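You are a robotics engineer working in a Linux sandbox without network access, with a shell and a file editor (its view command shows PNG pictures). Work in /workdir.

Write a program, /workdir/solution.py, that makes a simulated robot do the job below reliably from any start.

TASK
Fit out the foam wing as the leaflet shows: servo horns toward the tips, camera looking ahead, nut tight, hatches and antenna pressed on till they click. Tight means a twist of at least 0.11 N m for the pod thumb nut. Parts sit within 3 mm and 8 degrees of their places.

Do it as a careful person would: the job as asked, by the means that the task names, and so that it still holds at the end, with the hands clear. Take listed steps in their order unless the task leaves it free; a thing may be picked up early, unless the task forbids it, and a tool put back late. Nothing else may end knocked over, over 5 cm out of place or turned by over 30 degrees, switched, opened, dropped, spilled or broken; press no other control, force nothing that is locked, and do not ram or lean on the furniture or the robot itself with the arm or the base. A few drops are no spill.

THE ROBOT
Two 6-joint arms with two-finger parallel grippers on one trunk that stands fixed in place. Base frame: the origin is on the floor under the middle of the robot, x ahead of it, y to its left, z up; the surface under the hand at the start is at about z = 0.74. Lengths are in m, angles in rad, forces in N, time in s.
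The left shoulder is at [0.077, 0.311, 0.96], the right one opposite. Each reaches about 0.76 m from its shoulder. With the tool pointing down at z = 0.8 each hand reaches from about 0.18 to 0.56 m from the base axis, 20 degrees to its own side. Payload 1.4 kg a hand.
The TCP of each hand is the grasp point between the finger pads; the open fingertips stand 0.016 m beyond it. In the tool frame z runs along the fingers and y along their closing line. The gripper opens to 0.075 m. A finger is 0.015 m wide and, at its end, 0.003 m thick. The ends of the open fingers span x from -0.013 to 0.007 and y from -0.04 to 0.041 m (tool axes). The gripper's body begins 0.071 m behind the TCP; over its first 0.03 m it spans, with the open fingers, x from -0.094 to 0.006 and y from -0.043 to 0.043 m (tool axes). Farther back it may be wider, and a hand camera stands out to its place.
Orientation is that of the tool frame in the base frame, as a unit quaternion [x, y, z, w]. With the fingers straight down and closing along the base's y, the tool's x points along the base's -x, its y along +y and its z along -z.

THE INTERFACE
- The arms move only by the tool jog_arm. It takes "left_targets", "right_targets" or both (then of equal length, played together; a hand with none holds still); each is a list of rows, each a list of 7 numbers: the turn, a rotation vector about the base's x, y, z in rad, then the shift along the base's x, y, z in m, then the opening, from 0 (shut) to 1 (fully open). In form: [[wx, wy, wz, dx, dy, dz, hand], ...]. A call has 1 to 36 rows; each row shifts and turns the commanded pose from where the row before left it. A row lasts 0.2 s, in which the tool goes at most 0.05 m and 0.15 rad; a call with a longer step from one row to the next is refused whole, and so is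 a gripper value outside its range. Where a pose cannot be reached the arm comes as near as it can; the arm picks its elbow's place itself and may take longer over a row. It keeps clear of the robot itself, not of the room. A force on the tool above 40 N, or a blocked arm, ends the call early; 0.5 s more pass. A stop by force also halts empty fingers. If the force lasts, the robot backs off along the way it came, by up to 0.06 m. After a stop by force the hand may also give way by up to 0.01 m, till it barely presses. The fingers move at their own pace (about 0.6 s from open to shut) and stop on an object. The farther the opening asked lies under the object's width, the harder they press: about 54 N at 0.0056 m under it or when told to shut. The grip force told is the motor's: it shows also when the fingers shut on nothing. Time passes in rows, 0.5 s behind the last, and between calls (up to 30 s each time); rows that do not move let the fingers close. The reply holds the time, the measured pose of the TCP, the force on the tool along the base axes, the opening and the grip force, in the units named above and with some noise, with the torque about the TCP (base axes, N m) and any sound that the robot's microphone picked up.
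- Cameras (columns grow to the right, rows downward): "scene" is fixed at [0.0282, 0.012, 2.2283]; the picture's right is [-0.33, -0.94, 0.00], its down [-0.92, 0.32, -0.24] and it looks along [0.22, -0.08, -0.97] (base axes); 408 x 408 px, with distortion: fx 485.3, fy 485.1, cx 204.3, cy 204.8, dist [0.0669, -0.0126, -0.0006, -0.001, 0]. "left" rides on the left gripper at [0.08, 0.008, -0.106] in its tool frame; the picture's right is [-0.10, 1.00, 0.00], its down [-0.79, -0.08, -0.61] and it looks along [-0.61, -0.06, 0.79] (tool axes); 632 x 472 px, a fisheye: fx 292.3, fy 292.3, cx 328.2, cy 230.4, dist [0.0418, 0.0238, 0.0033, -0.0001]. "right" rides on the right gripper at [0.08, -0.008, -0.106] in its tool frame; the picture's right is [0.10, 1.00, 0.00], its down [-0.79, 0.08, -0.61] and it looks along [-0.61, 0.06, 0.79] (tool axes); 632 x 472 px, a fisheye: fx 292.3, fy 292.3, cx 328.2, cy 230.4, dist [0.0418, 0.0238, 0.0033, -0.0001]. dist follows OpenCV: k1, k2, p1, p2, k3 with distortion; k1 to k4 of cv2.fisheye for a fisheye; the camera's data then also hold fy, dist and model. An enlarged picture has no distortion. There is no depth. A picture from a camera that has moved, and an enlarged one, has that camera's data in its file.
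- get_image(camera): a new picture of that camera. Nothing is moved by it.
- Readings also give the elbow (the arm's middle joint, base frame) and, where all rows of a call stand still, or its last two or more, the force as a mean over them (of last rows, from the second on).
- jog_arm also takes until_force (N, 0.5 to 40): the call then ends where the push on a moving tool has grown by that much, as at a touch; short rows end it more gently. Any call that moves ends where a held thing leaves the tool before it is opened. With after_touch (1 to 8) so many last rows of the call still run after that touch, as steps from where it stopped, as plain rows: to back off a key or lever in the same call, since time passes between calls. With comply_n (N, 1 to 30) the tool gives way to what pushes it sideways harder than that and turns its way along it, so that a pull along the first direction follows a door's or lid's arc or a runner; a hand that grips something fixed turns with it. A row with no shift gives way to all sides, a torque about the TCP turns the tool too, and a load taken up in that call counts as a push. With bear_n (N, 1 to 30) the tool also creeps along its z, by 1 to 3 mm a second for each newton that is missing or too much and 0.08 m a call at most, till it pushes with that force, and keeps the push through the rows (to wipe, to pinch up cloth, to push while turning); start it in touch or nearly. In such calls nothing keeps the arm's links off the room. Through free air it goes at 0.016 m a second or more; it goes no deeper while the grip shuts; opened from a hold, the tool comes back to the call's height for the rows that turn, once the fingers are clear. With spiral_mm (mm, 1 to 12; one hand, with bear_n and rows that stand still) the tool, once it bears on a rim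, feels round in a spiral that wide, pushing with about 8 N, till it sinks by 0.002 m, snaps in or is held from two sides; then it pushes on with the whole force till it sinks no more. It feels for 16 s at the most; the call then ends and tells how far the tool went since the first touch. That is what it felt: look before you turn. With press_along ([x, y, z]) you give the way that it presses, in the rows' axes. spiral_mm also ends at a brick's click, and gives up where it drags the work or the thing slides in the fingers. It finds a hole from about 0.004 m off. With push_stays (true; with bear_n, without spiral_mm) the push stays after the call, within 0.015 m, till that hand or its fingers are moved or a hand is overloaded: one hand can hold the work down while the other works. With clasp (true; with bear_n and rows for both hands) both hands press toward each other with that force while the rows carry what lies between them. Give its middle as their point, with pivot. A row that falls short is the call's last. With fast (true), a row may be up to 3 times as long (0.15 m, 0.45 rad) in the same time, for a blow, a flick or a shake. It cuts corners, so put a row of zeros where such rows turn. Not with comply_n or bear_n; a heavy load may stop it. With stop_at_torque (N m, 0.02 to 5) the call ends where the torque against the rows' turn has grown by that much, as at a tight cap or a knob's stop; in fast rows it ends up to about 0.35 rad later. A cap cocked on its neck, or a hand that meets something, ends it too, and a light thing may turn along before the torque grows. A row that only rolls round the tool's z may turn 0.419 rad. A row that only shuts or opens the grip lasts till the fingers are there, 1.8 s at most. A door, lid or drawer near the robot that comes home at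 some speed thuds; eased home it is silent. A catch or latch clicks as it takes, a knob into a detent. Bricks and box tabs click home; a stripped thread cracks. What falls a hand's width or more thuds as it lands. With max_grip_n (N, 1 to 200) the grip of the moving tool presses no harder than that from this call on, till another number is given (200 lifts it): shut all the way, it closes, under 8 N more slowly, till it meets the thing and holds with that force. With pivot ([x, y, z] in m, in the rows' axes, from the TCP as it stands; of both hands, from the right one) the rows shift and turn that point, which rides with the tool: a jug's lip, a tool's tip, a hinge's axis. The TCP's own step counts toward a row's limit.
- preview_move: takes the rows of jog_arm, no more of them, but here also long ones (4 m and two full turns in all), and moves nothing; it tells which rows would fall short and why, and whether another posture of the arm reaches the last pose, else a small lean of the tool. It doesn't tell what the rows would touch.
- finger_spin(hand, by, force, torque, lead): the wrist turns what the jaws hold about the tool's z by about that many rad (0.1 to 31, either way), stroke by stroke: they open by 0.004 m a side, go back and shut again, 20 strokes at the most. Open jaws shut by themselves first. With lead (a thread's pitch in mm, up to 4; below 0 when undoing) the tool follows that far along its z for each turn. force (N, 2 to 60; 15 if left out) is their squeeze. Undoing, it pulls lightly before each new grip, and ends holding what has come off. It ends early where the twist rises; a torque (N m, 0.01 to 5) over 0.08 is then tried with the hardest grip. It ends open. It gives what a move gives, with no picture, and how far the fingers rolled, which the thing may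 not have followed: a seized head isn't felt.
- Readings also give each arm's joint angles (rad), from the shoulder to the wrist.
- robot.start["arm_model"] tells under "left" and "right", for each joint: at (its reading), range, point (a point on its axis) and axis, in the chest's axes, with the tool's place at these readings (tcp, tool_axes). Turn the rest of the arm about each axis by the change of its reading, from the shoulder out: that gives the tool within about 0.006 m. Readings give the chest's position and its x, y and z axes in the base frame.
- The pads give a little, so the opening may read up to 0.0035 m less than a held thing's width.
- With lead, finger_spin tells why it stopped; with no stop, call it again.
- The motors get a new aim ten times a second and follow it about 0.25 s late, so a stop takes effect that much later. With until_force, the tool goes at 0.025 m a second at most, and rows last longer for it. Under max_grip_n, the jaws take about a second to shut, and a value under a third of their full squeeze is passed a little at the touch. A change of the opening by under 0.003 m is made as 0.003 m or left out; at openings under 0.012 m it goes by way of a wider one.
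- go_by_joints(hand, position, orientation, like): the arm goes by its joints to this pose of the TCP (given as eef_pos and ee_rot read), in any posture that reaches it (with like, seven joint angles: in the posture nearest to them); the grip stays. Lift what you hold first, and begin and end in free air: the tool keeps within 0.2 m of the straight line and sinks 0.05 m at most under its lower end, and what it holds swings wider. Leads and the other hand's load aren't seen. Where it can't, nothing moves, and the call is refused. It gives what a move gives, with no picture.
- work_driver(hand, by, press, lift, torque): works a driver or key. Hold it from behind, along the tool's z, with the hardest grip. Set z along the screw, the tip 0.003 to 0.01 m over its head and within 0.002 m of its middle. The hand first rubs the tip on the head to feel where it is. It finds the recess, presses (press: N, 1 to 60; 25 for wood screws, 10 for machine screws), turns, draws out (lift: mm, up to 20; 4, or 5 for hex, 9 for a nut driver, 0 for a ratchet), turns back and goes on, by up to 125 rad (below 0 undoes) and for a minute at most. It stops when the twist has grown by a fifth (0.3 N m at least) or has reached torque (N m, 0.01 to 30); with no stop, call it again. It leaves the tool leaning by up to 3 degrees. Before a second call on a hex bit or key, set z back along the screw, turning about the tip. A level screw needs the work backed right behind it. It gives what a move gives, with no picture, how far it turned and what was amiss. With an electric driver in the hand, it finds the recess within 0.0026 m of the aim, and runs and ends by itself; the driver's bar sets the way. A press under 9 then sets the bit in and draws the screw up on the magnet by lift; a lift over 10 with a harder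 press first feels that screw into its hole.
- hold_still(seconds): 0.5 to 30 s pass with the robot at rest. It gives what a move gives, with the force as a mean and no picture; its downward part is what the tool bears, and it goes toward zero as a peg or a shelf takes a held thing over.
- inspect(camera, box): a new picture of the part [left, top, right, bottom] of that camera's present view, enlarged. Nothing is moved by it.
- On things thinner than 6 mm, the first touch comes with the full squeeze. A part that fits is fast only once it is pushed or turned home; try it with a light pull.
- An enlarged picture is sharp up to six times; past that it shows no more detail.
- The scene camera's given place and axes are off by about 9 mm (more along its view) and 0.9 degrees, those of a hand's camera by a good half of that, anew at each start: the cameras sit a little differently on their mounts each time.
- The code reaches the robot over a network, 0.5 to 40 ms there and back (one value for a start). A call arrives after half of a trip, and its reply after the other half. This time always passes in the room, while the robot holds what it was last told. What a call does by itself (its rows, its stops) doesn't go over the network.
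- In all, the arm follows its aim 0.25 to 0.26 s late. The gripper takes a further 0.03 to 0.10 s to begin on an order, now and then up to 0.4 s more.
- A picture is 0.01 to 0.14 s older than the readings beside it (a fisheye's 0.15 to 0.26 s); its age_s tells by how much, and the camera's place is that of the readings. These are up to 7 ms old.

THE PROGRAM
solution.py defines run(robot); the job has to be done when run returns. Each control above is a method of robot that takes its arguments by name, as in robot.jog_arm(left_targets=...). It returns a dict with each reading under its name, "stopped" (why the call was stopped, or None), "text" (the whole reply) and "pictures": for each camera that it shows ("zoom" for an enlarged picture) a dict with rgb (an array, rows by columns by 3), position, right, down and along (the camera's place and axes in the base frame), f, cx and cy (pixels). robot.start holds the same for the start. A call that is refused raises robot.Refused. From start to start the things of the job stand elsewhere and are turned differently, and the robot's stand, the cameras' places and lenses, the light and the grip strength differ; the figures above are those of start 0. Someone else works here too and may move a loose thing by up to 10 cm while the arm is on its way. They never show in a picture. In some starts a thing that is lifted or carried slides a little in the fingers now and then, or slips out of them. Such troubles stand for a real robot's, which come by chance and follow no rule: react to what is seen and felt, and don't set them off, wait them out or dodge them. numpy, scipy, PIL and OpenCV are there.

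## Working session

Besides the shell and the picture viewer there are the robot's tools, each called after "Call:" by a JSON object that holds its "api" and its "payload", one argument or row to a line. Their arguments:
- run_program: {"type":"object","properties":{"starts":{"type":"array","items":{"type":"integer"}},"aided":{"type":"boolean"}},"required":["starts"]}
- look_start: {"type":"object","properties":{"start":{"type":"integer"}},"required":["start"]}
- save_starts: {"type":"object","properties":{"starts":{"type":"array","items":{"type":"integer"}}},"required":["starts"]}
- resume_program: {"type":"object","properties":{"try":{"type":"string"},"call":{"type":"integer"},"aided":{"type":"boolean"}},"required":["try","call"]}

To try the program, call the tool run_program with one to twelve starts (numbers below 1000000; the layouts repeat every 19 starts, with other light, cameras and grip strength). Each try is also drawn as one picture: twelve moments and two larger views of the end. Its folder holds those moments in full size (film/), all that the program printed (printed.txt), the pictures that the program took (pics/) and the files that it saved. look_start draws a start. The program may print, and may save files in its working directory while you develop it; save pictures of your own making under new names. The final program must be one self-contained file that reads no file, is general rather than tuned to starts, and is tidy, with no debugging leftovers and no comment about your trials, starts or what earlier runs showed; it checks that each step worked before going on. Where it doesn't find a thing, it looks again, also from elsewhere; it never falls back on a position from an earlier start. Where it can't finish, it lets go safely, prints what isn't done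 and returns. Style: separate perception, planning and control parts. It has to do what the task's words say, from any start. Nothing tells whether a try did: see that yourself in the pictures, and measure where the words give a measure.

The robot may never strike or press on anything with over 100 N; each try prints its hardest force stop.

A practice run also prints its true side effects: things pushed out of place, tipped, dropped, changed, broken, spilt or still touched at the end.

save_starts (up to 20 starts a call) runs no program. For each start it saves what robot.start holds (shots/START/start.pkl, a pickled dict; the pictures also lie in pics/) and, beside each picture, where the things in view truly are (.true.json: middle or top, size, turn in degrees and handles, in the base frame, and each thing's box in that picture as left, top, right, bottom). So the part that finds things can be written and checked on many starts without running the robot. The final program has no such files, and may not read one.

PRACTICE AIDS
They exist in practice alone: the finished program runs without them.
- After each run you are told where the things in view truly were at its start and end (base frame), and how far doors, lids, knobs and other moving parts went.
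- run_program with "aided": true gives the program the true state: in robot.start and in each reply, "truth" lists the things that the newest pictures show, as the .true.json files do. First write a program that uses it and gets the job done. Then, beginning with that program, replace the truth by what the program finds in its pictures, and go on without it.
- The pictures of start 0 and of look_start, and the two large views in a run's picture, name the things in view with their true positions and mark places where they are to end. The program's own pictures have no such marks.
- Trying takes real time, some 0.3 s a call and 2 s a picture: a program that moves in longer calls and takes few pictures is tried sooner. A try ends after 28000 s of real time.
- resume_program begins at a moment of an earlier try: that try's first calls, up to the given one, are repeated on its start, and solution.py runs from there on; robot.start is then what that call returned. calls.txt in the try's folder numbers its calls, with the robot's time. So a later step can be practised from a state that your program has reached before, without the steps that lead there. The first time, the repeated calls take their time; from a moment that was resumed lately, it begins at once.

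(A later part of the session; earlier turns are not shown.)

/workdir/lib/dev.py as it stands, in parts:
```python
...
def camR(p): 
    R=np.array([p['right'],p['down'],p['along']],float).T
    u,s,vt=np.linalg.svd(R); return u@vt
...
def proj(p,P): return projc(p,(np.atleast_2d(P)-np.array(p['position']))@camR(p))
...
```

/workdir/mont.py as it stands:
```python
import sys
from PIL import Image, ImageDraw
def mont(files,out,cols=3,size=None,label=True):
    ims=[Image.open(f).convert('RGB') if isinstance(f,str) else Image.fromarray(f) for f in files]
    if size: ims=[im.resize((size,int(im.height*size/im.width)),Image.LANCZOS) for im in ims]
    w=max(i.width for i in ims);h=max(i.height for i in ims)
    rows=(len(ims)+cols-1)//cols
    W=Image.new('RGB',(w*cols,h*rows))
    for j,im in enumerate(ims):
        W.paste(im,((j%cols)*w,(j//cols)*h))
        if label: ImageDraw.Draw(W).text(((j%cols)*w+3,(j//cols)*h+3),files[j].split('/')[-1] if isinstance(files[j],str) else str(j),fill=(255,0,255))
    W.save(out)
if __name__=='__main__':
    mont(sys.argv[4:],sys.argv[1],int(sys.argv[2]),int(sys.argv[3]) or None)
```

Call:
{"api": "run_program", "payload": {
  "starts": [0,10,11,12,13,14,15,16,17,18],
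  "aided": true
}}

```text
start 0: the program ran to its end; ended at 70 s after 82 calls; force stops 0; side effects: none; picture: runs/007_start0/film.png
truly, at the start (base frame, m): foam wing middle [0.391, -0.112, 0.758], turned -89.0 degrees; carbon spar middle [0.407, -0.394, 0.75], turned -2.0 degrees; wing battery middle [0.314, 0.284, 0.756], turned -93.0 degrees; radio receiver middle [0.283, 0.213, 0.751], turned 99.0 degrees; autopilot module middle [0.394, 0.28, 0.752], turned -93.0 degrees; motor driver middle [0.335, 0.223, 0.751], turned -93.0 degrees; wing camera middle [0.449, 0.215, 0.757], turned -93.0 degrees; satellite receiver middle [0.391, 0.218, 0.752], turned -93.0 degrees; video transmitter middle [0.452, 0.277, 0.755], turned -93.0 degrees; servo middle [0.293, 0.171, 0.756], turned -93.0 degrees; servo middle [0.349, 0.168, 0.756], turned -93.0 degrees; wing fin middle [0.424, 0.167, 0.783], turned -93.0 degrees; wing fin middle [0.505, 0.162, 0.783], turned -93.0 degrees; motor pod middle [0.505, 0.244, 0.759], turned -93.0 degrees; nose hatch middle [0.335, -0.452, 0.753], turned -92.0 degrees; tail hatch middle [0.462, -0.457, 0.752], turned -92.0 degrees
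truly, at the end (base frame, m): foam wing middle [0.391, -0.112, 0.758], turned -89.0 degrees; carbon spar middle [0.407, -0.394, 0.75], turned -2.0 degrees; wing battery middle [0.314, 0.284, 0.756], turned -93.0 degrees; radio receiver middle [0.283, 0.213, 0.751], turned 99.0 degrees; autopilot module middle [0.394, 0.28, 0.752], turned -93.0 degrees; motor driver middle [0.335, 0.223, 0.751], turned -93.0 degrees; wing camera middle [0.449, 0.215, 0.757], turned -93.0 degrees; satellite receiver middle [0.391, 0.218, 0.752], turned -93.0 degrees; video transmitter middle [0.452, 0.277, 0.755], turned -93.0 degrees; servo middle [0.293, 0.171, 0.756], turned -93.0 degrees; servo middle [0.349, 0.168, 0.756], turned -93.0 degrees; wing fin middle [0.424, 0.167, 0.783], turned -93.0 degrees; wing fin middle [0.505, 0.162, 0.783], turned -93.0 degrees; motor pod middle [0.505, 0.244, 0.759], turned -93.0 degrees; nose hatch middle [0.335, -0.452, 0.753], turned -92.0 degrees; tail hatch middle [0.462, -0.457, 0.752], turned -92.0 degrees

start 10: the program ran to its end; ended at 81 s after 82 calls; force stops 0; side effects: none; picture: runs/007_start10/film.png
truly, at the start (base frame, m): foam wing middle [0.323, -0.132, 0.758], turned -90.0 degrees; carbon spar middle [0.376, -0.42, 0.75], turned -3.0 degrees; wing battery middle [0.264, 0.266, 0.756], turned -93.0 degrees; radio receiver middle [0.241, 0.207, 0.751], turned -93.0 degrees; autopilot module middle [0.344, 0.262, 0.752], turned -93.0 degrees; motor driver middle [0.501, 0.306, 0.749], turned 156.0 degrees; wing camera middle [0.398, 0.197, 0.757], turned -93.0 degrees; satellite receiver middle [0.341, 0.2, 0.752], turned -93.0 degrees; video transmitter middle [0.402, 0.259, 0.755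], turned -93.0 degrees; servo middle [0.219, 0.152, 0.756], turned 29.0 degrees; servo middle [0.298, 0.15, 0.756], turned -93.0 degrees; wing fin middle [0.373, 0.148, 0.783], turned -93.0 degrees; wing fin middle [0.455, 0.144, 0.783], turned -93.0 degrees; motor pod middle [0.454, 0.226, 0.759], turned -93.0 degrees; nose hatch middle [0.302, -0.476, 0.753], turned -93.0 degrees; tail hatch middle [0.43, -0.483, 0.752], turned -93.0 degrees
truly, at the end (base frame, m): foam wing middle [0.323, -0.132, 0.758], turned -90.0 degrees; carbon spar middle [0.376, -0.42, 0.75], turned -3.0 degrees; wing battery middle [0.264, 0.266, 0.756], turned -93.0 degrees; radio receiver middle [0.241, 0.207, 0.751], turned -93.0 degrees; autopilot module middle [0.344, 0.262, 0.752], turned -93.0 degrees; motor driver middle [0.501, 0.306, 0.749], turned 156.0 degrees; wing camera middle [0.398, 0.197, 0.757], turned -93.0 degrees; satellite receiver middle [0.341, 0.2, 0.752], turned -93.0 degrees; video transmitter middle [0.402, 0.259, 0.755], turned -93.0 degrees; servo middle [0.219, 0.152, 0.756], turned 29.0 degrees; servo middle [0.298, 0.15, 0.756], turned -93.0 degrees; wing fin middle [0.373, 0.148, 0.783], turned -93.0 degrees; wing fin middle [0.455, 0.144, 0.783], turned -93.0 degrees; motor pod middle [0.454, 0.226, 0.759], turned -93.0 degrees; nose hatch middle [0.302, -0.476, 0.753], turned -93.0 degrees; tail hatch middle [0.43, -0.483, 0.752], turned -93.0 degrees

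start 11: the program ran to its end; ended at 77 s after 82 calls; force stops 0; side effects: none; picture: runs/007_start11/film.png
truly, at the start (base frame, m): foam wing middle [0.269, 0.037, 0.758], turned -89.0 degrees; carbon spar middle [0.292, -0.255, 0.75], turned 2.0 degrees; wing battery middle [0.207, 0.422, 0.756], turned -90.0 degrees; radio receiver middle [0.187, 0.362, 0.751], turned -90.0 degrees; autopilot module middle [0.287, 0.422, 0.752], turned -90.0 degrees; motor driver middle [0.223, 0.372, 0.751], turned -56.0 degrees; wing camera middle [0.344, 0.36, 0.757], turned -90.0 degrees; satellite receiver middle [0.287, 0.36, 0.752], turned -90.0 degrees; video transmitter middle [0.345, 0.422, 0.755], turned -90.0 degrees; servo middle [0.191, 0.308, 0.756], turned -90.0 degrees; servo middle [0.233, 0.308, 0.756], turned 33.0 degrees; wing fin middle [0.322, 0.31, 0.783], turned -90.0 degrees; wing fin middle [0.404, 0.311, 0.783], turned -90.0 degrees; motor pod middle [0.399, 0.393, 0.759], turned -90.0 degrees; nose hatch middle [0.224, -0.318, 0.753], turned -88.0 degrees; tail hatch middle [0.352, -0.312, 0.752], turned -88.0 degrees
truly, at the end (base frame, m): foam wing middle [0.269, 0.037, 0.758], turned -89.0 degrees; carbon spar middle [0.292, -0.255, 0.75], turned 2.0 degrees; wing battery middle [0.207, 0.422, 0.756], turned -90.0 degrees; radio receiver middle [0.187, 0.362, 0.751], turned -90.0 degrees; autopilot module middle [0.287, 0.422, 0.752], turned -90.0 degrees; motor driver middle [0.223, 0.372, 0.751], turned -56.0 degrees; wing camera middle [0.344, 0.36, 0.757], turned -90.0 degrees; satellite receiver middle [0.287, 0.36, 0.752], turned -90.0 degrees; video transmitter middle [0.345, 0.422, 0.755], turned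 -90.0 degrees; servo middle [0.191, 0.308, 0.756], turned -90.0 degrees; servo middle [0.233, 0.308, 0.756], turned 33.0 degrees; wing fin middle [0.322, 0.31, 0.783], turned -90.0 degrees; wing fin middle [0.404, 0.311, 0.783], turned -90.0 degrees; motor pod middle [0.399, 0.393, 0.759], turned -90.0 degrees; nose hatch middle [0.224, -0.318, 0.753], turned -88.0 degrees; tail hatch middle [0.352, -0.312, 0.752], turned -88.0 degrees

start 12: the program ran to its end; ended at 82 s after 82 calls; force stops 0; side effects: none; picture: runs/007_start12/film.png
truly, at the start (base frame, m): foam wing middle [0.43, -0.071, 0.758], turned -92.0 degrees; carbon spar middle [0.44, -0.351, 0.75], turned 2.0 degrees; wing battery middle [0.356, 0.32, 0.756], turned -90.0 degrees; radio receiver middle [0.312, 0.262, 0.751], turned 82.0 degrees; autopilot module middle [0.436, 0.32, 0.752], turned -90.0 degrees; motor driver middle [0.38, 0.26, 0.751], turned -90.0 degrees; wing camera middle [0.482, 0.274, 0.757], turned 175.0 degrees; satellite receiver middle [0.436, 0.258, 0.752], turned -90.0 degrees; video transmitter middle [0.494, 0.32, 0.755], turned -90.0 degrees; servo middle [0.34, 0.206, 0.756], turned -90.0 degrees; servo middle [0.396, 0.206, 0.756], turned -90.0 degrees; wing fin middle [0.471, 0.208, 0.783], turned -90.0 degrees; wing fin middle [0.553, 0.208, 0.783], turned -90.0 degrees; motor pod middle [0.548, 0.29, 0.759], turned -90.0 degrees; nose hatch middle [0.373, -0.414, 0.753], turned -88.0 degrees; tail hatch middle [0.485, -0.423, 0.752], turned -74.0 degrees
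truly, at the end (base frame, m): foam wing middle [0.43, -0.071, 0.758], turned -92.0 degrees; carbon spar middle [0.44, -0.351, 0.75], turned 2.0 degrees; wing battery middle [0.356, 0.32, 0.756], turned -90.0 degrees; radio receiver middle [0.312, 0.262, 0.751], turned 82.0 degrees; autopilot module middle [0.436, 0.32, 0.752], turned -90.0 degrees; motor driver middle [0.38, 0.26, 0.751], turned -90.0 degrees; wing camera middle [0.482, 0.274, 0.757], turned 175.0 degrees; satellite receiver middle [0.436, 0.258, 0.752], turned -90.0 degrees; video transmitter middle [0.494, 0.32, 0.755], turned -90.0 degrees; servo middle [0.34, 0.206, 0.756], turned -90.0 degrees; servo middle [0.396, 0.206, 0.756], turned -90.0 degrees; wing fin middle [0.471, 0.208, 0.783], turned -90.0 degrees; wing fin middle [0.553, 0.208, 0.783], turned -90.0 degrees; motor pod middle [0.548, 0.29, 0.759], turned -90.0 degrees; nose hatch middle [0.373, -0.414, 0.753], turned -88.0 degrees; tail hatch middle [0.485, -0.423, 0.752], turned -74.0 degrees

start 13: the program ran to its end; ended at 79 s after 82 calls; force stops 0; side effects: none; picture: runs/007_start13/film.png
truly, at the start (base frame, m): foam wing middle [0.342, -0.071, 0.758], turned -92.0 degrees; carbon spar middle [0.37, -0.376, 0.75], turned -10.0 degrees; wing battery middle [0.259, 0.317, 0.756], turned -91.0 degrees; radio receiver middle [0.239, 0.257, 0.751], turned -91.0 degrees; autopilot module middle [0.339, 0.316, 0.752], turned -91.0 degrees; motor driver middle [0.283, 0.256, 0.751], turned -91.0 degrees; wing camera middle [0.396, 0.253, 0.757], turned -91.0 degrees; satellite receiver middle [0.339, 0.254, 0.752], turned -91.0 degrees; video transmitter middle [0.397, 0.315, 0.755], turned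 -91.0 degrees; servo middle [0.242, 0.203, 0.756], turned -91.0 degrees; servo middle [0.296, 0.192, 0.756], turned 67.0 degrees; wing fin middle [0.373, 0.203, 0.783], turned -91.0 degrees; wing fin middle [0.455, 0.202, 0.783], turned -91.0 degrees; motor pod middle [0.451, 0.284, 0.759], turned -91.0 degrees; nose hatch middle [0.29, -0.423, 0.753], turned -100.0 degrees; tail hatch middle [0.416, -0.446, 0.752], turned -100.0 degrees
truly, at the end (base frame, m): foam wing middle [0.342, -0.071, 0.758], turned -92.0 degrees; carbon spar middle [0.37, -0.376, 0.75], turned -10.0 degrees; wing battery middle [0.259, 0.317, 0.756], turned -91.0 degrees; radio receiver middle [0.239, 0.257, 0.751], turned -91.0 degrees; autopilot module middle [0.339, 0.316, 0.752], turned -91.0 degrees; motor driver middle [0.283, 0.256, 0.751], turned -91.0 degrees; wing camera middle [0.396, 0.253, 0.757], turned -91.0 degrees; satellite receiver middle [0.339, 0.254, 0.752], turned -91.0 degrees; video transmitter middle [0.397, 0.315, 0.755], turned -91.0 degrees; servo middle [0.242, 0.203, 0.756], turned -91.0 degrees; servo middle [0.296, 0.192, 0.756], turned 67.0 degrees; wing fin middle [0.373, 0.203, 0.783], turned -91.0 degrees; wing fin middle [0.455, 0.202, 0.783], turned -91.0 degrees; motor pod middle [0.451, 0.284, 0.759], turned -91.0 degrees; nose hatch middle [0.29, -0.423, 0.753], turned -100.0 degrees; tail hatch middle [0.416, -0.446, 0.752], turned -100.0 degrees

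start 14: the program ran to its end; ended at 77 s after 82 calls; force stops 0; side effects: none; picture: runs/007_start14/film.png
truly, at the start (base frame, m): foam wing middle [0.294, -0.125, 0.758], turned -90.0 degrees; carbon spar middle [0.306, -0.405, 0.75], turned -2.0 degrees; wing battery middle [0.206, 0.27, 0.756], turned -90.0 degrees; radio receiver middle [0.186, 0.21, 0.751], turned -90.0 degrees; autopilot module middle [0.294, 0.282, 0.752], turned -59.0 degrees; motor driver middle [0.23, 0.21, 0.751], turned -90.0 degrees; wing camera middle [0.344, 0.208, 0.757], turned -90.0 degrees; satellite receiver middle [0.286, 0.208, 0.752], turned -90.0 degrees; video transmitter middle [0.344, 0.27, 0.755], turned -90.0 degrees; servo middle [0.206, 0.153, 0.756], turned 113.0 degrees; servo middle [0.246, 0.156, 0.756], turned -90.0 degrees; wing fin middle [0.321, 0.158, 0.783], turned -90.0 degrees; wing fin middle [0.403, 0.158, 0.783], turned -90.0 degrees; motor pod middle [0.398, 0.24, 0.759], turned -90.0 degrees; nose hatch middle [0.234, -0.462, 0.753], turned -92.0 degrees; tail hatch middle [0.362, -0.467, 0.752], turned -92.0 degrees
truly, at the end (base frame, m): foam wing middle [0.294, -0.125, 0.758], turned -90.0 degrees; carbon spar middle [0.306, -0.405, 0.75], turned -2.0 degrees; wing battery middle [0.206, 0.27, 0.756], turned -90.0 degrees; radio receiver middle [0.186, 0.21, 0.751], turned -90.0 degrees; autopilot module middle [0.294, 0.282, 0.752], turned -59.0 degrees; motor driver middle [0.23, 0.21, 0.751], turned -90.0 degrees; wing camera middle [0.344, 0.208, 0.757], turned -90.0 degrees; satellite receiver middle [0.286, 0.208, 0.752], turned -90.0 degrees; video transmitter middle [0.344, 0.27, 0.755], turned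 -90.0 degrees; servo middle [0.206, 0.153, 0.756], turned 113.0 degrees; servo middle [0.246, 0.156, 0.756], turned -90.0 degrees; wing fin middle [0.321, 0.158, 0.783], turned -90.0 degrees; wing fin middle [0.403, 0.158, 0.783], turned -90.0 degrees; motor pod middle [0.398, 0.24, 0.759], turned -90.0 degrees; nose hatch middle [0.234, -0.462, 0.753], turned -92.0 degrees; tail hatch middle [0.362, -0.467, 0.752], turned -92.0 degrees

start 15: the program ran to its end; ended at 75 s after 82 calls; force stops 0; side effects: none; picture: runs/007_start15/film.png
truly, at the start (base frame, m): foam wing middle [0.447, 0.011, 0.758], turned -90.0 degrees; carbon spar middle [0.452, -0.252, 0.75], turned 0.0 degrees; wing battery middle [0.35, 0.411, 0.756], turned -78.0 degrees; radio receiver middle [0.343, 0.348, 0.751], turned -78.0 degrees; autopilot module middle [0.429, 0.427, 0.752], turned -78.0 degrees; motor driver middle [0.512, 0.277, 0.747], turned 175.0 degrees; wing camera middle [0.498, 0.379, 0.757], turned -78.0 degrees; satellite receiver middle [0.442, 0.367, 0.752], turned -78.0 degrees; video transmitter middle [0.485, 0.44, 0.755], turned -78.0 degrees; servo middle [0.358, 0.296, 0.756], turned -78.0 degrees; servo middle [0.413, 0.308, 0.756], turned -78.0 degrees; wing fin middle [0.486, 0.325, 0.783], turned -78.0 degrees; wing fin middle [0.566, 0.342, 0.783], turned -78.0 degrees; motor pod middle [0.544, 0.421, 0.759], turned -78.0 degrees; nose hatch middle [0.382, -0.312, 0.753], turned -90.0 degrees; tail hatch middle [0.512, -0.352, 0.752], turned 127.0 degrees
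truly, at the end (base frame, m): foam wing middle [0.447, 0.011, 0.758], turned -90.0 degrees; carbon spar middle [0.452, -0.252, 0.75], turned 0.0 degrees; wing battery middle [0.35, 0.411, 0.756], turned -78.0 degrees; radio receiver middle [0.343, 0.348, 0.751], turned -78.0 degrees; autopilot module middle [0.429, 0.427, 0.752], turned -78.0 degrees; motor driver middle [0.512, 0.277, 0.747], turned 175.0 degrees; wing camera middle [0.498, 0.379, 0.757], turned -78.0 degrees; satellite receiver middle [0.442, 0.367, 0.752], turned -78.0 degrees; video transmitter middle [0.485, 0.44, 0.755], turned -78.0 degrees; servo middle [0.358, 0.296, 0.756], turned -78.0 degrees; servo middle [0.413, 0.308, 0.756], turned -78.0 degrees; wing fin middle [0.486, 0.325, 0.783], turned -78.0 degrees; wing fin middle [0.566, 0.342, 0.783], turned -78.0 degrees; motor pod middle [0.544, 0.421, 0.759], turned -78.0 degrees; nose hatch middle [0.382, -0.312, 0.753], turned -90.0 degrees; tail hatch middle [0.512, -0.352, 0.752], turned 127.0 degrees

start 16: the program ran to its end; ended at 77 s after 82 calls; force stops 0; side effects: none; picture: runs/007_start16/film.png
truly, at the start (base frame, m): foam wing middle [0.348, -0.11, 0.758], turned -89.0 degrees; carbon spar middle [0.384, -0.403, 0.75], turned -6.0 degrees; wing battery middle [0.26, 0.29, 0.756], turned -92.0 degrees; radio receiver middle [0.237, 0.231, 0.751], turned -92.0 degrees; autopilot module middle [0.326, 0.285, 0.752], turned 91.0 degrees; motor driver middle [0.281, 0.229, 0.751], turned -92.0 degrees; wing camera middle [0.395, 0.222, 0.757], turned -92.0 degrees; satellite receiver middle [0.337, 0.225, 0.752], turned -92.0 degrees; video transmitter middle [0.372, 0.275, 0.755],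 turned 147.0 degrees; servo middle [0.239, 0.177, 0.756], turned -92.0 degrees; servo middle [0.295, 0.175, 0.756], turned -92.0 degrees; wing fin middle [0.37, 0.173, 0.783], turned -92.0 degrees; wing fin middle [0.452, 0.17, 0.783], turned -92.0 degrees; motor pod middle [0.451, 0.252, 0.759], turned -92.0 degrees; nose hatch middle [0.308, -0.455, 0.753], turned -96.0 degrees; tail hatch middle [0.471, -0.47, 0.752], turned -173.0 degrees
truly, at the end (base frame, m): foam wing middle [0.348, -0.11, 0.758], turned -89.0 degrees; carbon spar middle [0.384, -0.403, 0.75], turned -6.0 degrees; wing battery middle [0.26, 0.29, 0.756], turned -92.0 degrees; radio receiver middle [0.237, 0.231, 0.751], turned -92.0 degrees; autopilot module middle [0.326, 0.285, 0.752], turned 91.0 degrees; motor driver middle [0.281, 0.229, 0.751], turned -92.0 degrees; wing camera middle [0.395, 0.222, 0.757], turned -92.0 degrees; satellite receiver middle [0.337, 0.225, 0.752], turned -92.0 degrees; video transmitter middle [0.372, 0.275, 0.755], turned 147.0 degrees; servo middle [0.239, 0.177, 0.756], turned -92.0 degrees; servo middle [0.295, 0.175, 0.756], turned -92.0 degrees; wing fin middle [0.37, 0.173, 0.783], turned -92.0 degrees; wing fin middle [0.452, 0.17, 0.783], turned -92.0 degrees; motor pod middle [0.451, 0.252, 0.759], turned -92.0 degrees; nose hatch middle [0.308, -0.455, 0.753], turned -96.0 degrees; tail hatch middle [0.471, -0.47, 0.752], turned -173.0 degrees

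start 17: the program ran to its end; ended at 79 s after 82 calls; force stops 0; side effects: none; picture: runs/007_start17/film.png
truly, at the start (base frame, m): foam wing middle [0.353, -0.169, 0.758], turned -89.0 degrees; carbon spar middle [0.385, -0.444, 0.75], turned -2.0 degrees; wing battery middle [0.256, 0.22, 0.756], turned -90.0 degrees; radio receiver middle [0.236, 0.16, 0.751], turned -90.0 degrees; autopilot module middle [0.336, 0.22, 0.752], turned -90.0 degrees; motor driver middle [0.284, 0.171, 0.751], turned 110.0 degrees; wing camera middle [0.38, 0.166, 0.757], turned 41.0 degrees; satellite receiver middle [0.336, 0.158, 0.752], turned -90.0 degrees; video transmitter middle [0.394, 0.22, 0.755], turned -90.0 degrees; servo middle [0.24, 0.106, 0.756], turned -90.0 degrees; servo middle [0.296, 0.106, 0.756], turned -90.0 degrees; wing fin middle [0.371, 0.108, 0.783], turned -90.0 degrees; wing fin middle [0.453, 0.108, 0.783], turned -90.0 degrees; motor pod middle [0.448, 0.19, 0.759], turned -90.0 degrees; nose hatch middle [0.314, -0.502, 0.753], turned -92.0 degrees; tail hatch middle [0.482, -0.561, 0.752], turned -77.0 degrees
truly, at the end (base frame, m): foam wing middle [0.353, -0.169, 0.758], turned -89.0 degrees; carbon spar middle [0.385, -0.444, 0.75], turned -2.0 degrees; wing battery middle [0.256, 0.22, 0.756], turned -90.0 degrees; radio receiver middle [0.236, 0.16, 0.751], turned -90.0 degrees; autopilot module middle [0.336, 0.22, 0.752], turned -90.0 degrees; motor driver middle [0.284, 0.171, 0.751], turned 110.0 degrees; wing camera middle [0.38, 0.166, 0.757], turned 41.0 degrees; satellite receiver middle [0.336, 0.158, 0.752], turned -90.0 degrees; video transmitter middle [0.394, 0.22, 0.755], turned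 -90.0 degrees; servo middle [0.24, 0.106, 0.756], turned -90.0 degrees; servo middle [0.296, 0.106, 0.756], turned -90.0 degrees; wing fin middle [0.371, 0.108, 0.783], turned -90.0 degrees; wing fin middle [0.453, 0.108, 0.783], turned -90.0 degrees; motor pod middle [0.448, 0.19, 0.759], turned -90.0 degrees; nose hatch middle [0.314, -0.502, 0.753], turned -92.0 degrees; tail hatch middle [0.482, -0.561, 0.752], turned -77.0 degrees

start 18: the program ran to its end; ended at 70 s after 82 calls; force stops 0; side effects: none; picture: runs/007_start18/film.png
truly, at the start (base frame, m): foam wing middle [0.336, 0.031, 0.758], turned -92.0 degrees; carbon spar middle [0.333, -0.239, 0.75], turned -1.0 degrees; wing battery middle [0.267, 0.445, 0.756], turned -97.0 degrees; radio receiver middle [0.24, 0.388, 0.751], turned -97.0 degrees; autopilot module middle [0.336, 0.436, 0.752], turned -13.0 degrees; motor driver middle [0.284, 0.382, 0.751], turned -97.0 degrees; wing camera middle [0.397, 0.367, 0.757], turned -97.0 degrees; satellite receiver middle [0.339, 0.374, 0.752], turned -97.0 degrees; video transmitter middle [0.404, 0.428, 0.755], turned -97.0 degrees; servo middle [0.225, 0.334, 0.756], turned -104.0 degrees; servo middle [0.294, 0.327, 0.756], turned -97.0 degrees; wing fin middle [0.368, 0.32, 0.783], turned -97.0 degrees; wing fin middle [0.45, 0.31, 0.783], turned -97.0 degrees; motor pod middle [0.454, 0.392, 0.759], turned -97.0 degrees; nose hatch middle [0.262, -0.297, 0.753], turned -91.0 degrees; tail hatch middle [0.39, -0.3, 0.752], turned -91.0 degrees
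truly, at the end (base frame, m): foam wing middle [0.336, 0.031, 0.758], turned -92.0 degrees; carbon spar middle [0.333, -0.239, 0.75], turned -1.0 degrees; wing battery middle [0.267, 0.445, 0.756], turned -97.0 degrees; radio receiver middle [0.24, 0.388, 0.751], turned -97.0 degrees; autopilot module middle [0.336, 0.436, 0.752], turned -13.0 degrees; motor driver middle [0.284, 0.382, 0.751], turned -97.0 degrees; wing camera middle [0.397, 0.367, 0.757], turned -97.0 degrees; satellite receiver middle [0.339, 0.374, 0.752], turned -97.0 degrees; video transmitter middle [0.404, 0.428, 0.755], turned -97.0 degrees; servo middle [0.225, 0.334, 0.756], turned -104.0 degrees; servo middle [0.294, 0.327, 0.756], turned -97.0 degrees; wing fin middle [0.368, 0.32, 0.783], turned -97.0 degrees; wing fin middle [0.45, 0.31, 0.783], turned -97.0 degrees; motor pod middle [0.454, 0.392, 0.759], turned -97.0 degrees; nose hatch middle [0.262, -0.297, 0.753], turned -91.0 degrees; tail hatch middle [0.39, -0.3, 0.752], turned -91.0 degrees
```

```bash
cd /workdir; cat >> lib/dev.py <<'EOF'
def survey_log(i):
    return pickle.load(open(f"/workdir/runs/{'006' if 1<=i<=9 else '007'}_start{i}/log.pkl",'rb'))
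def truth(i):
    T={}
    for c in ('scene','left','right'):
        for t in json.load(open(f'/workdir/shots/{i}/pics/000_{c}.true.json'))['things']: T[(t['name'],tuple(t['centre']))]=t
    return list(T.values())
def topview(p,x0,x1,y0,y1,z,res):
    xs=np.arange(x1,x0,-res); ys=np.arange(y1,y0,-res); X,Y=np.meshgrid(xs,ys,indexing='ij')
    u=proj(p,np.c_[X.ravel(),Y.ravel(),np.full(X.size,z)]).astype(np.float32).reshape(*X.shape,2)
    return cv2.remap(p['rgb'],u[...,0],u[...,1],cv2.INTER_CUBIC)
EOF
python3 -c "
import sys; sys.path.insert(0,'lib')
from dev import *
from mont import mont
ims=[]
for i in range(19):
    L=survey_log(i); c=[t for t in truth(i) if t['name']=='foam wing'][0]['centre']
    p=[l for l in L if l['tag']=='survey right0 z'][0]['pic']
    ims.append(topview(p,c[0]-0.2,c[0]+0.22,c[1]-0.53,c[1]-0.19,0.745,0.001))
mont(ims,'v/a.png',5)
"
```

```text
(no output)
```

View /workdir/v/a.png

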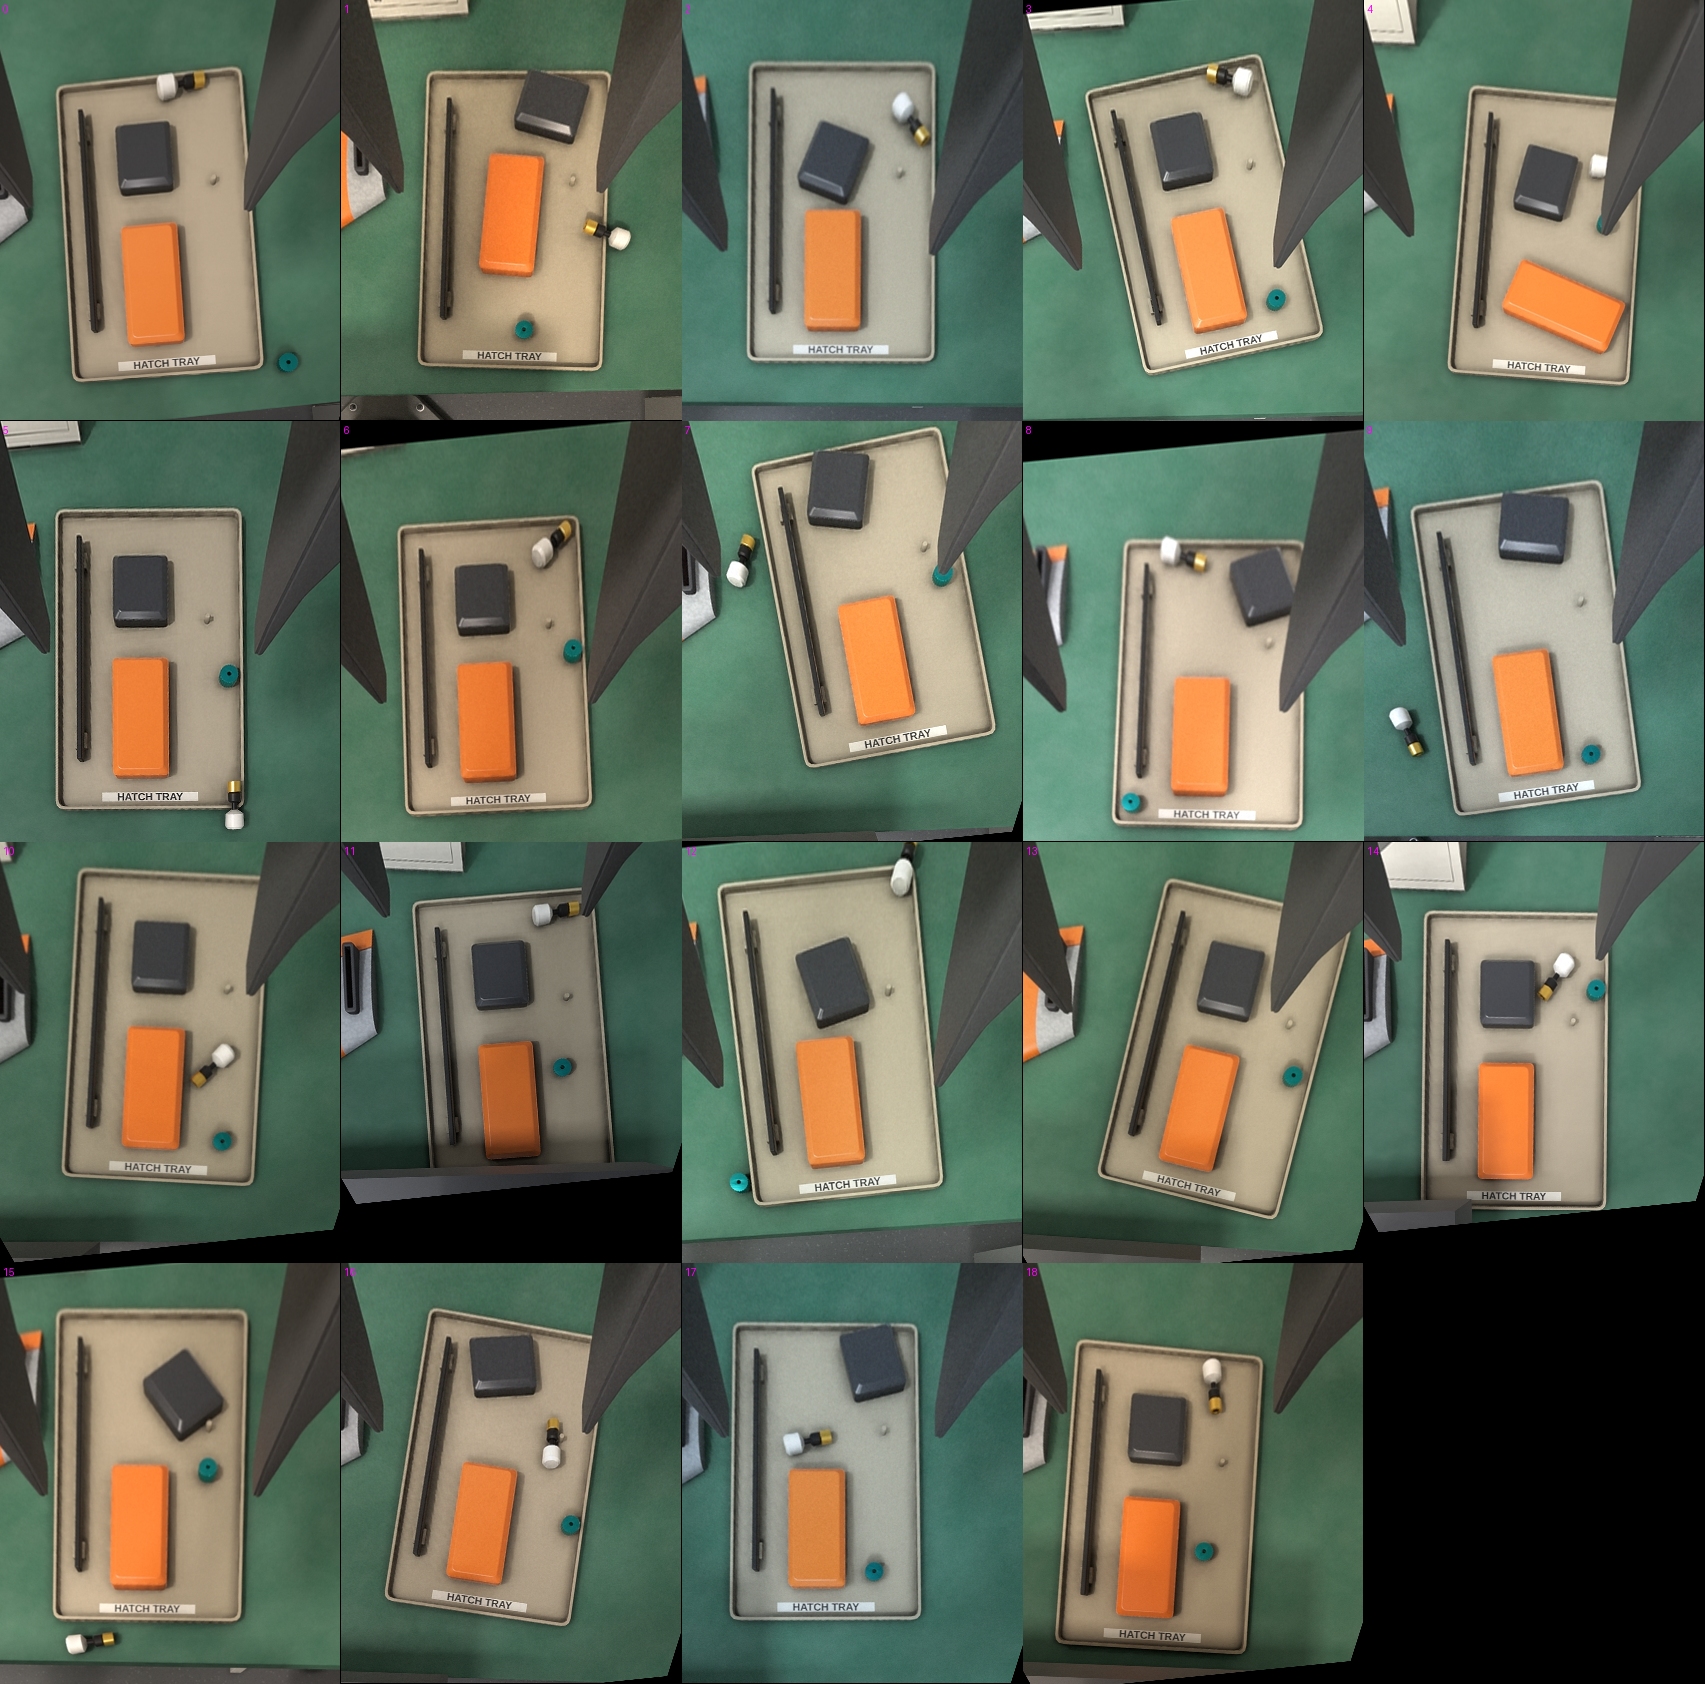

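```bash
cd /workdir
cat > lib/sfm.py <<'EOF'
from dev import *
from scipy.optimize import least_squares
from scipy.sparse import lil_matrix
from scipy.spatial import cKDTree
def groups(L):
    G=[]
    for l in L:
        if 'box' not in l: G.append([l])
        else: G[-1].append(l)
    return G
def rays(p,u):
    d=np.c_[(u[:,0]-p['cx'])/p['f'],(u[:,1]-p['cy'])/p['f'],np.ones(len(u))]; return d/np.linalg.norm(d,axis=1)[:,None]
def feats(g,x0,x1,y0,y1,z,res=0.0002):
    P=[];D=[];Ds=[]
    sift=cv2.SIFT_create(contrastThreshold=0.006)
    for l in g[1:]:
        p=l['pic']
        if 'wide' in l['tag']: continue
        h,w=p['rgb'].shape[:2]
        R=camR(p); c=np.array(p['position']); d=rays(p,np.array([[0,0],[w,0],[0,h],[w,h.__float__()]]))@R.T
        q=c+d*((z-c[2])/np.minimum(d[:,2],-0.2))[:,None]
        a0,a1,b0,b1=max(x0,q[:,0].min()),min(x1,q[:,0].max()),max(y0,q[:,1].min()),min(y1,q[:,1].max())
        if a1-a0<0.01 or b1-b0<0.01: continue
        im=topview(p,a0,a1,b0,b1,z,res); gr=cv2.cvtColor(im,cv2.COLOR_RGB2GRAY)
        m=cv2.erode((gr>45).astype(np.uint8),np.ones((15,15)))
        kp=sift.detect(gr,m)
        kp=list({(round(k.pt[0]),round(k.pt[1])):k for k in kp if k.size>3}.values())
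        for k in kp: k.angle=0
        if not kp: continue
        kp,de=sift.compute(gr,kp)
        pt=np.array([k.pt for k in kp]); W=np.c_[a1-pt[:,1]*res,b1-pt[:,0]*res,np.full(len(pt),z)]
        dc=(W-c)@R; dc/=np.linalg.norm(dc,axis=1)[:,None]
        P.append(W);D.append(dc);Ds.append(de)
    return np.vstack(P),np.vstack(D),np.vstack(Ds)
def match(F):
    M=[]
    for i in range(len(F)):
        for j in range(i+1,len(F)):
            m=cv2.BFMatcher().knnMatch(F[i][2],F[j][2],k=3)
            a=np.array([(x.queryIdx,x.trainIdx) for x,y,z in m if x.distance<0.7*z.distance]).reshape(-1,2)
            if len(a)<10: continue
            ok=np.linalg.norm(F[i][0][a[:,0]]-F[j][0][a[:,1]],axis=1)<0.045; a=a[ok]
            if len(a)<10: continue
            H,inl=cv2.findHomography(F[i][0][a[:,0],:2]*1000,F[j][0][a[:,1],:2]*1000,cv2.RANSAC,6.0)
            if H is None or inl.sum()<12: continue
            M.append((i,j,a[inl.ravel()>0]))
    return M
def solve(G,F,M):
    R0=[camR(g[0]['pic']) for g in G]; C0=[np.array(g[0]['pic']['position']) for g in G]
    I=np.concatenate([np.full(len(a),i) for i,j,a in M]);J=np.concatenate([np.full(len(a),j) for i,j,a in M])
    A=np.vstack([F[i][1][a[:,0]] for i,j,a in M]);B=np.vstack([F[j][1][a[:,1]] for i,j,a in M])
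    def cams(x):
        x=x.reshape(-1,6); return Rot.from_rotvec(x[:,:3]).as_matrix()@np.array(R0),np.array(C0)+x[:,3:]
    def geo(x):
        R,C=cams(x); a=np.einsum('nij,nj->ni',R[I],A); b=np.einsum('nij,nj->ni',R[J],B); t=C[J]-C[I]; n=np.cross(a,b); nn=np.linalg.norm(n,axis=1)
        s=np.einsum('ni,ni->n',np.cross(t,b),n)/nn**2
        return np.einsum('ni,ni->n',t,n)/nn,C[I]+a*s[:,None],nn
    x=np.zeros(6*len(G))
    for sc in (0.003,0.001,0.0003,0.00015):
        def f(x):
            e=geo(x)[0]/sc; e=np.sign(e)*np.sqrt(np.log1p(e*e))
            return np.r_[e,(x.reshape(-1,6)/np.r_[[0.03]*3,[0.004]*3]).ravel()]
        x=least_squares(f,x,x_scale=0.01,max_nfev=30).x
    e,X,nn=geo(x); print('med',np.median(abs(e))*1000,len(e))
    return cams(x),X[(abs(e)<0.0002)&(nn>0.25)],x
EOF
cat > t1.py <<'EOF'
import sys; sys.path.insert(0,'lib')
from sfm import *
L=pickle.load(open('runs/005_start0/log.pkl','rb'))[:71]
G=groups(L); F=[feats(g,0.22,0.56,-0.36,0.14,0.762) for g in G]
print([len(f[0]) for f in F]); M=match(F); print([(i,j,len(a)) for i,j,a in M])
(R,C),X,x=solve(G,F,M)
np.set_printoptions(precision=1,suppress=True); x=x.reshape(-1,6); print(np.c_[np.degrees(x[:,:3]),x[:,3:]*1000])
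pickle.dump((R,C,X),open('wing_sfm.pkl','wb'))
EOF
time python3 t1.py
```

```text
[4460, 3832, 2619, 1747, 5428, 2359, 2957, 1053, 900, 7712, 6007, 357]
[(0, 1, 488), (0, 2, 438), (0, 3, 270), (0, 4, 321), (0, 5, 203), (0, 6, 116), (0, 7, 12), (0, 8, 70), (0, 9, 79), (0, 10, 98), (1, 2, 205), (1, 3, 285), (1, 4, 502), (1, 5, 764), (1, 6, 402), (1, 7, 370), (1, 8, 55), (1, 9, 227), (1, 10, 185), (1, 11, 12), (2, 3, 268), (2, 4, 364), (2, 5, 218), (2, 6, 143), (2, 8, 59), (2, 9, 57), (2, 10, 55), (3, 4, 296), (3, 5, 240), (3, 6, 194), (3, 8, 46), (3, 9, 56), (3, 10, 27), (4, 5, 2032), (4, 6, 1636), (4, 7, 322), (4, 8, 61), (4, 9, 303), (4, 10, 253), (5, 6, 935), (5, 7, 520), (5, 8, 25), (5, 9, 302), (5, 10, 210), (6, 7, 710), (6, 8, 24), (6, 9, 272), (6, 10, 171), (7, 9, 189), (7, 10, 87), (8, 9, 65), (8, 10, 45), (8, 11, 13), (9, 10, 373)]
med 0.06413793431806984 15673
[[ -0.2   1.4  -4.2  38.8  -5.8  -0.2]
 [  0.    1.4  -4.1  13.9  -2.9   1.2]
 [  0.1   0.9  -4.3  -1.3  16.   -3.1]
 [  0.3   0.9  -4.1 -19.   18.6  -1.7]
 [  0.7   0.5  -4.1   3.6  47.    1.1]
 [  1.    0.5  -4.   13.5  40.7   5.4]
 [  1.2   0.1  -4.3 -18.   57.4   2.2]
 [  1.3   1.   -4.3   0.9   0.6   4.1]
 [ -0.2  -0.4   4.5   7.6 -52.4  -3.4]
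 [  0.3  -1.3   4.8 -25.9 -64.9  -1.7]
 [ -0.1  -1.7   4.5  -9.2 -44.9  -1.3]
 [ -4.8  -2.1   2.6  -0.3  -8.1  -0.7]]
real	1m20.213s
user	1m46.843s
sys	0m11.015s
```

```bash
cd /workdir; python3 - <<'EOF'
s=open('lib/sfm.py').read()
s=s.replace("return np.einsum('ni,ni->n',t,n)/nn,C[I]+a*s[:,None],nn","sc=np.sqrt(np.var(C,0).sum()/np.var(np.array(C0),0).sum())\n        return np.einsum('ni,ni->n',t,n)/nn/sc,C[I]+a*s[:,None],nn")
s=s.replace("M.append((i,j,a[inl.ravel()>0]))","a=a[inl.ravel()>0]; M.append((i,j,a[::max(1,len(a)//250)]))")
open('lib/sfm.py','w').write(s)
EOF
time python3 t1.py | tail -13
```

```text
med 0.08791765515107723 10534
[[ -0.2   1.4  -4.5   4.5   1.7   1.3]
 [  0.1   1.4  -4.4   5.6   4.8   0.2]
 [  0.1   0.9  -4.7  -5.4  -4.3  -2.6]
 [  0.3   0.9  -4.4  -4.4  -1.2  -3.5]
 [  0.8   0.5  -4.4  -1.1   0.4  -0.3]
 [  1.    0.5  -4.3  10.2   4.3   2.8]
 [  1.2   0.1  -4.7  -0.9  -2.5  -1.6]
 [  1.3   1.   -4.6  16.   -5.    4.2]
 [ -0.1  -0.5   4.2   0.5  -6.6  -2.6]
 [  0.3  -1.4   4.4 -14.7  -0.4  -0.6]
 [ -0.1  -1.7   4.2 -14.4  -5.    0.1]
 [ -3.   -1.4   2.5   0.8  14.4   2.2]]
real	1m29.677s
user	2m1.895s
sys	0m11.242s
```

```bash
cd /workdir; cat > t2.py <<'EOF'
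import sys; sys.path.insert(0,'lib')
from sfm import *
np.set_printoptions(precision=2,suppress=True,linewidth=200)
L=pickle.load(open('runs/005_start0/log.pkl','rb'))[:71]
G=groups(L); R,C,X=pickle.load(open('wing_sfm.pkl','rb'))
# level on the fuselage top (flat)
def plane(P):
    w=np.ones(len(P))
    for s in (0.003,0.002,0.001,0.0005,0.0003,0.0002,0.0002):
        A=np.c_[P[:,:2],np.ones(len(P))]; k=np.linalg.lstsq(A*w[:,None],P[:,2]*w,rcond=None)[0]; e=P[:,2]-A@k; w=1/(1+(e/s)**2)
    return k,(abs(e)<0.0005).mean()
sel=(abs(X[:,1]+0.108)<0.025)&(X[:,2]>0.76)
print(plane(X[sel]),sel.sum()); print(np.histogram(X[:,2],np.arange(0.73,0.78,0.002))[0])
k,_=plane(X[sel]); n=np.array([-k[0],-k[1],1]); n/=np.linalg.norm(n)
Q=Rot.align_vectors([[0,0,1]],[n])[0].as_matrix(); o=np.array([0.395,-0.108,k@[0.395,-0.108,1]])
X=(X-o)@Q.T; C=(C-o)@Q.T; R=Q@R
im=np.zeros((1000,1500,3),np.uint8)
for p in X:
    col=cv2.applyColorMap(np.uint8([[np.clip((p[2]+0.03)/0.032,0,1)*255]]),cv2.COLORMAP_JET)[0,0]
    cv2.circle(im,(int(750-p[1]*3000),int(500-p[0]*3000)),2,tuple(int(c) for c in col),-1)
print(np.histogram(X[:,2]*1000,np.arange(-34,3,1))[0])
cv2.imwrite('v/a.png',cv2.resize(im,None,fx=0.6,fy=0.6,interpolation=cv2.INTER_AREA))
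pickle.dump((R,C,X),open('wing_sfm2.pkl','wb'))
EOF
python3 t2.py
```

```text
(array([-0.01, -0.01,  0.77]), np.float64(0.9484368656110435)) 2463
[   0    0    0    0    1    1    0    3    5    3   21  139  298  405  946 1666  747  724 2769  390    5    0    0    0    0]
[   0    0    0    0    0    0    0    0    1    1    0    0    3    1    2    6   12   32   66  129  176  158  173  396  563  822  914  493  176  299  284  470  139 1433 1360   12]
```

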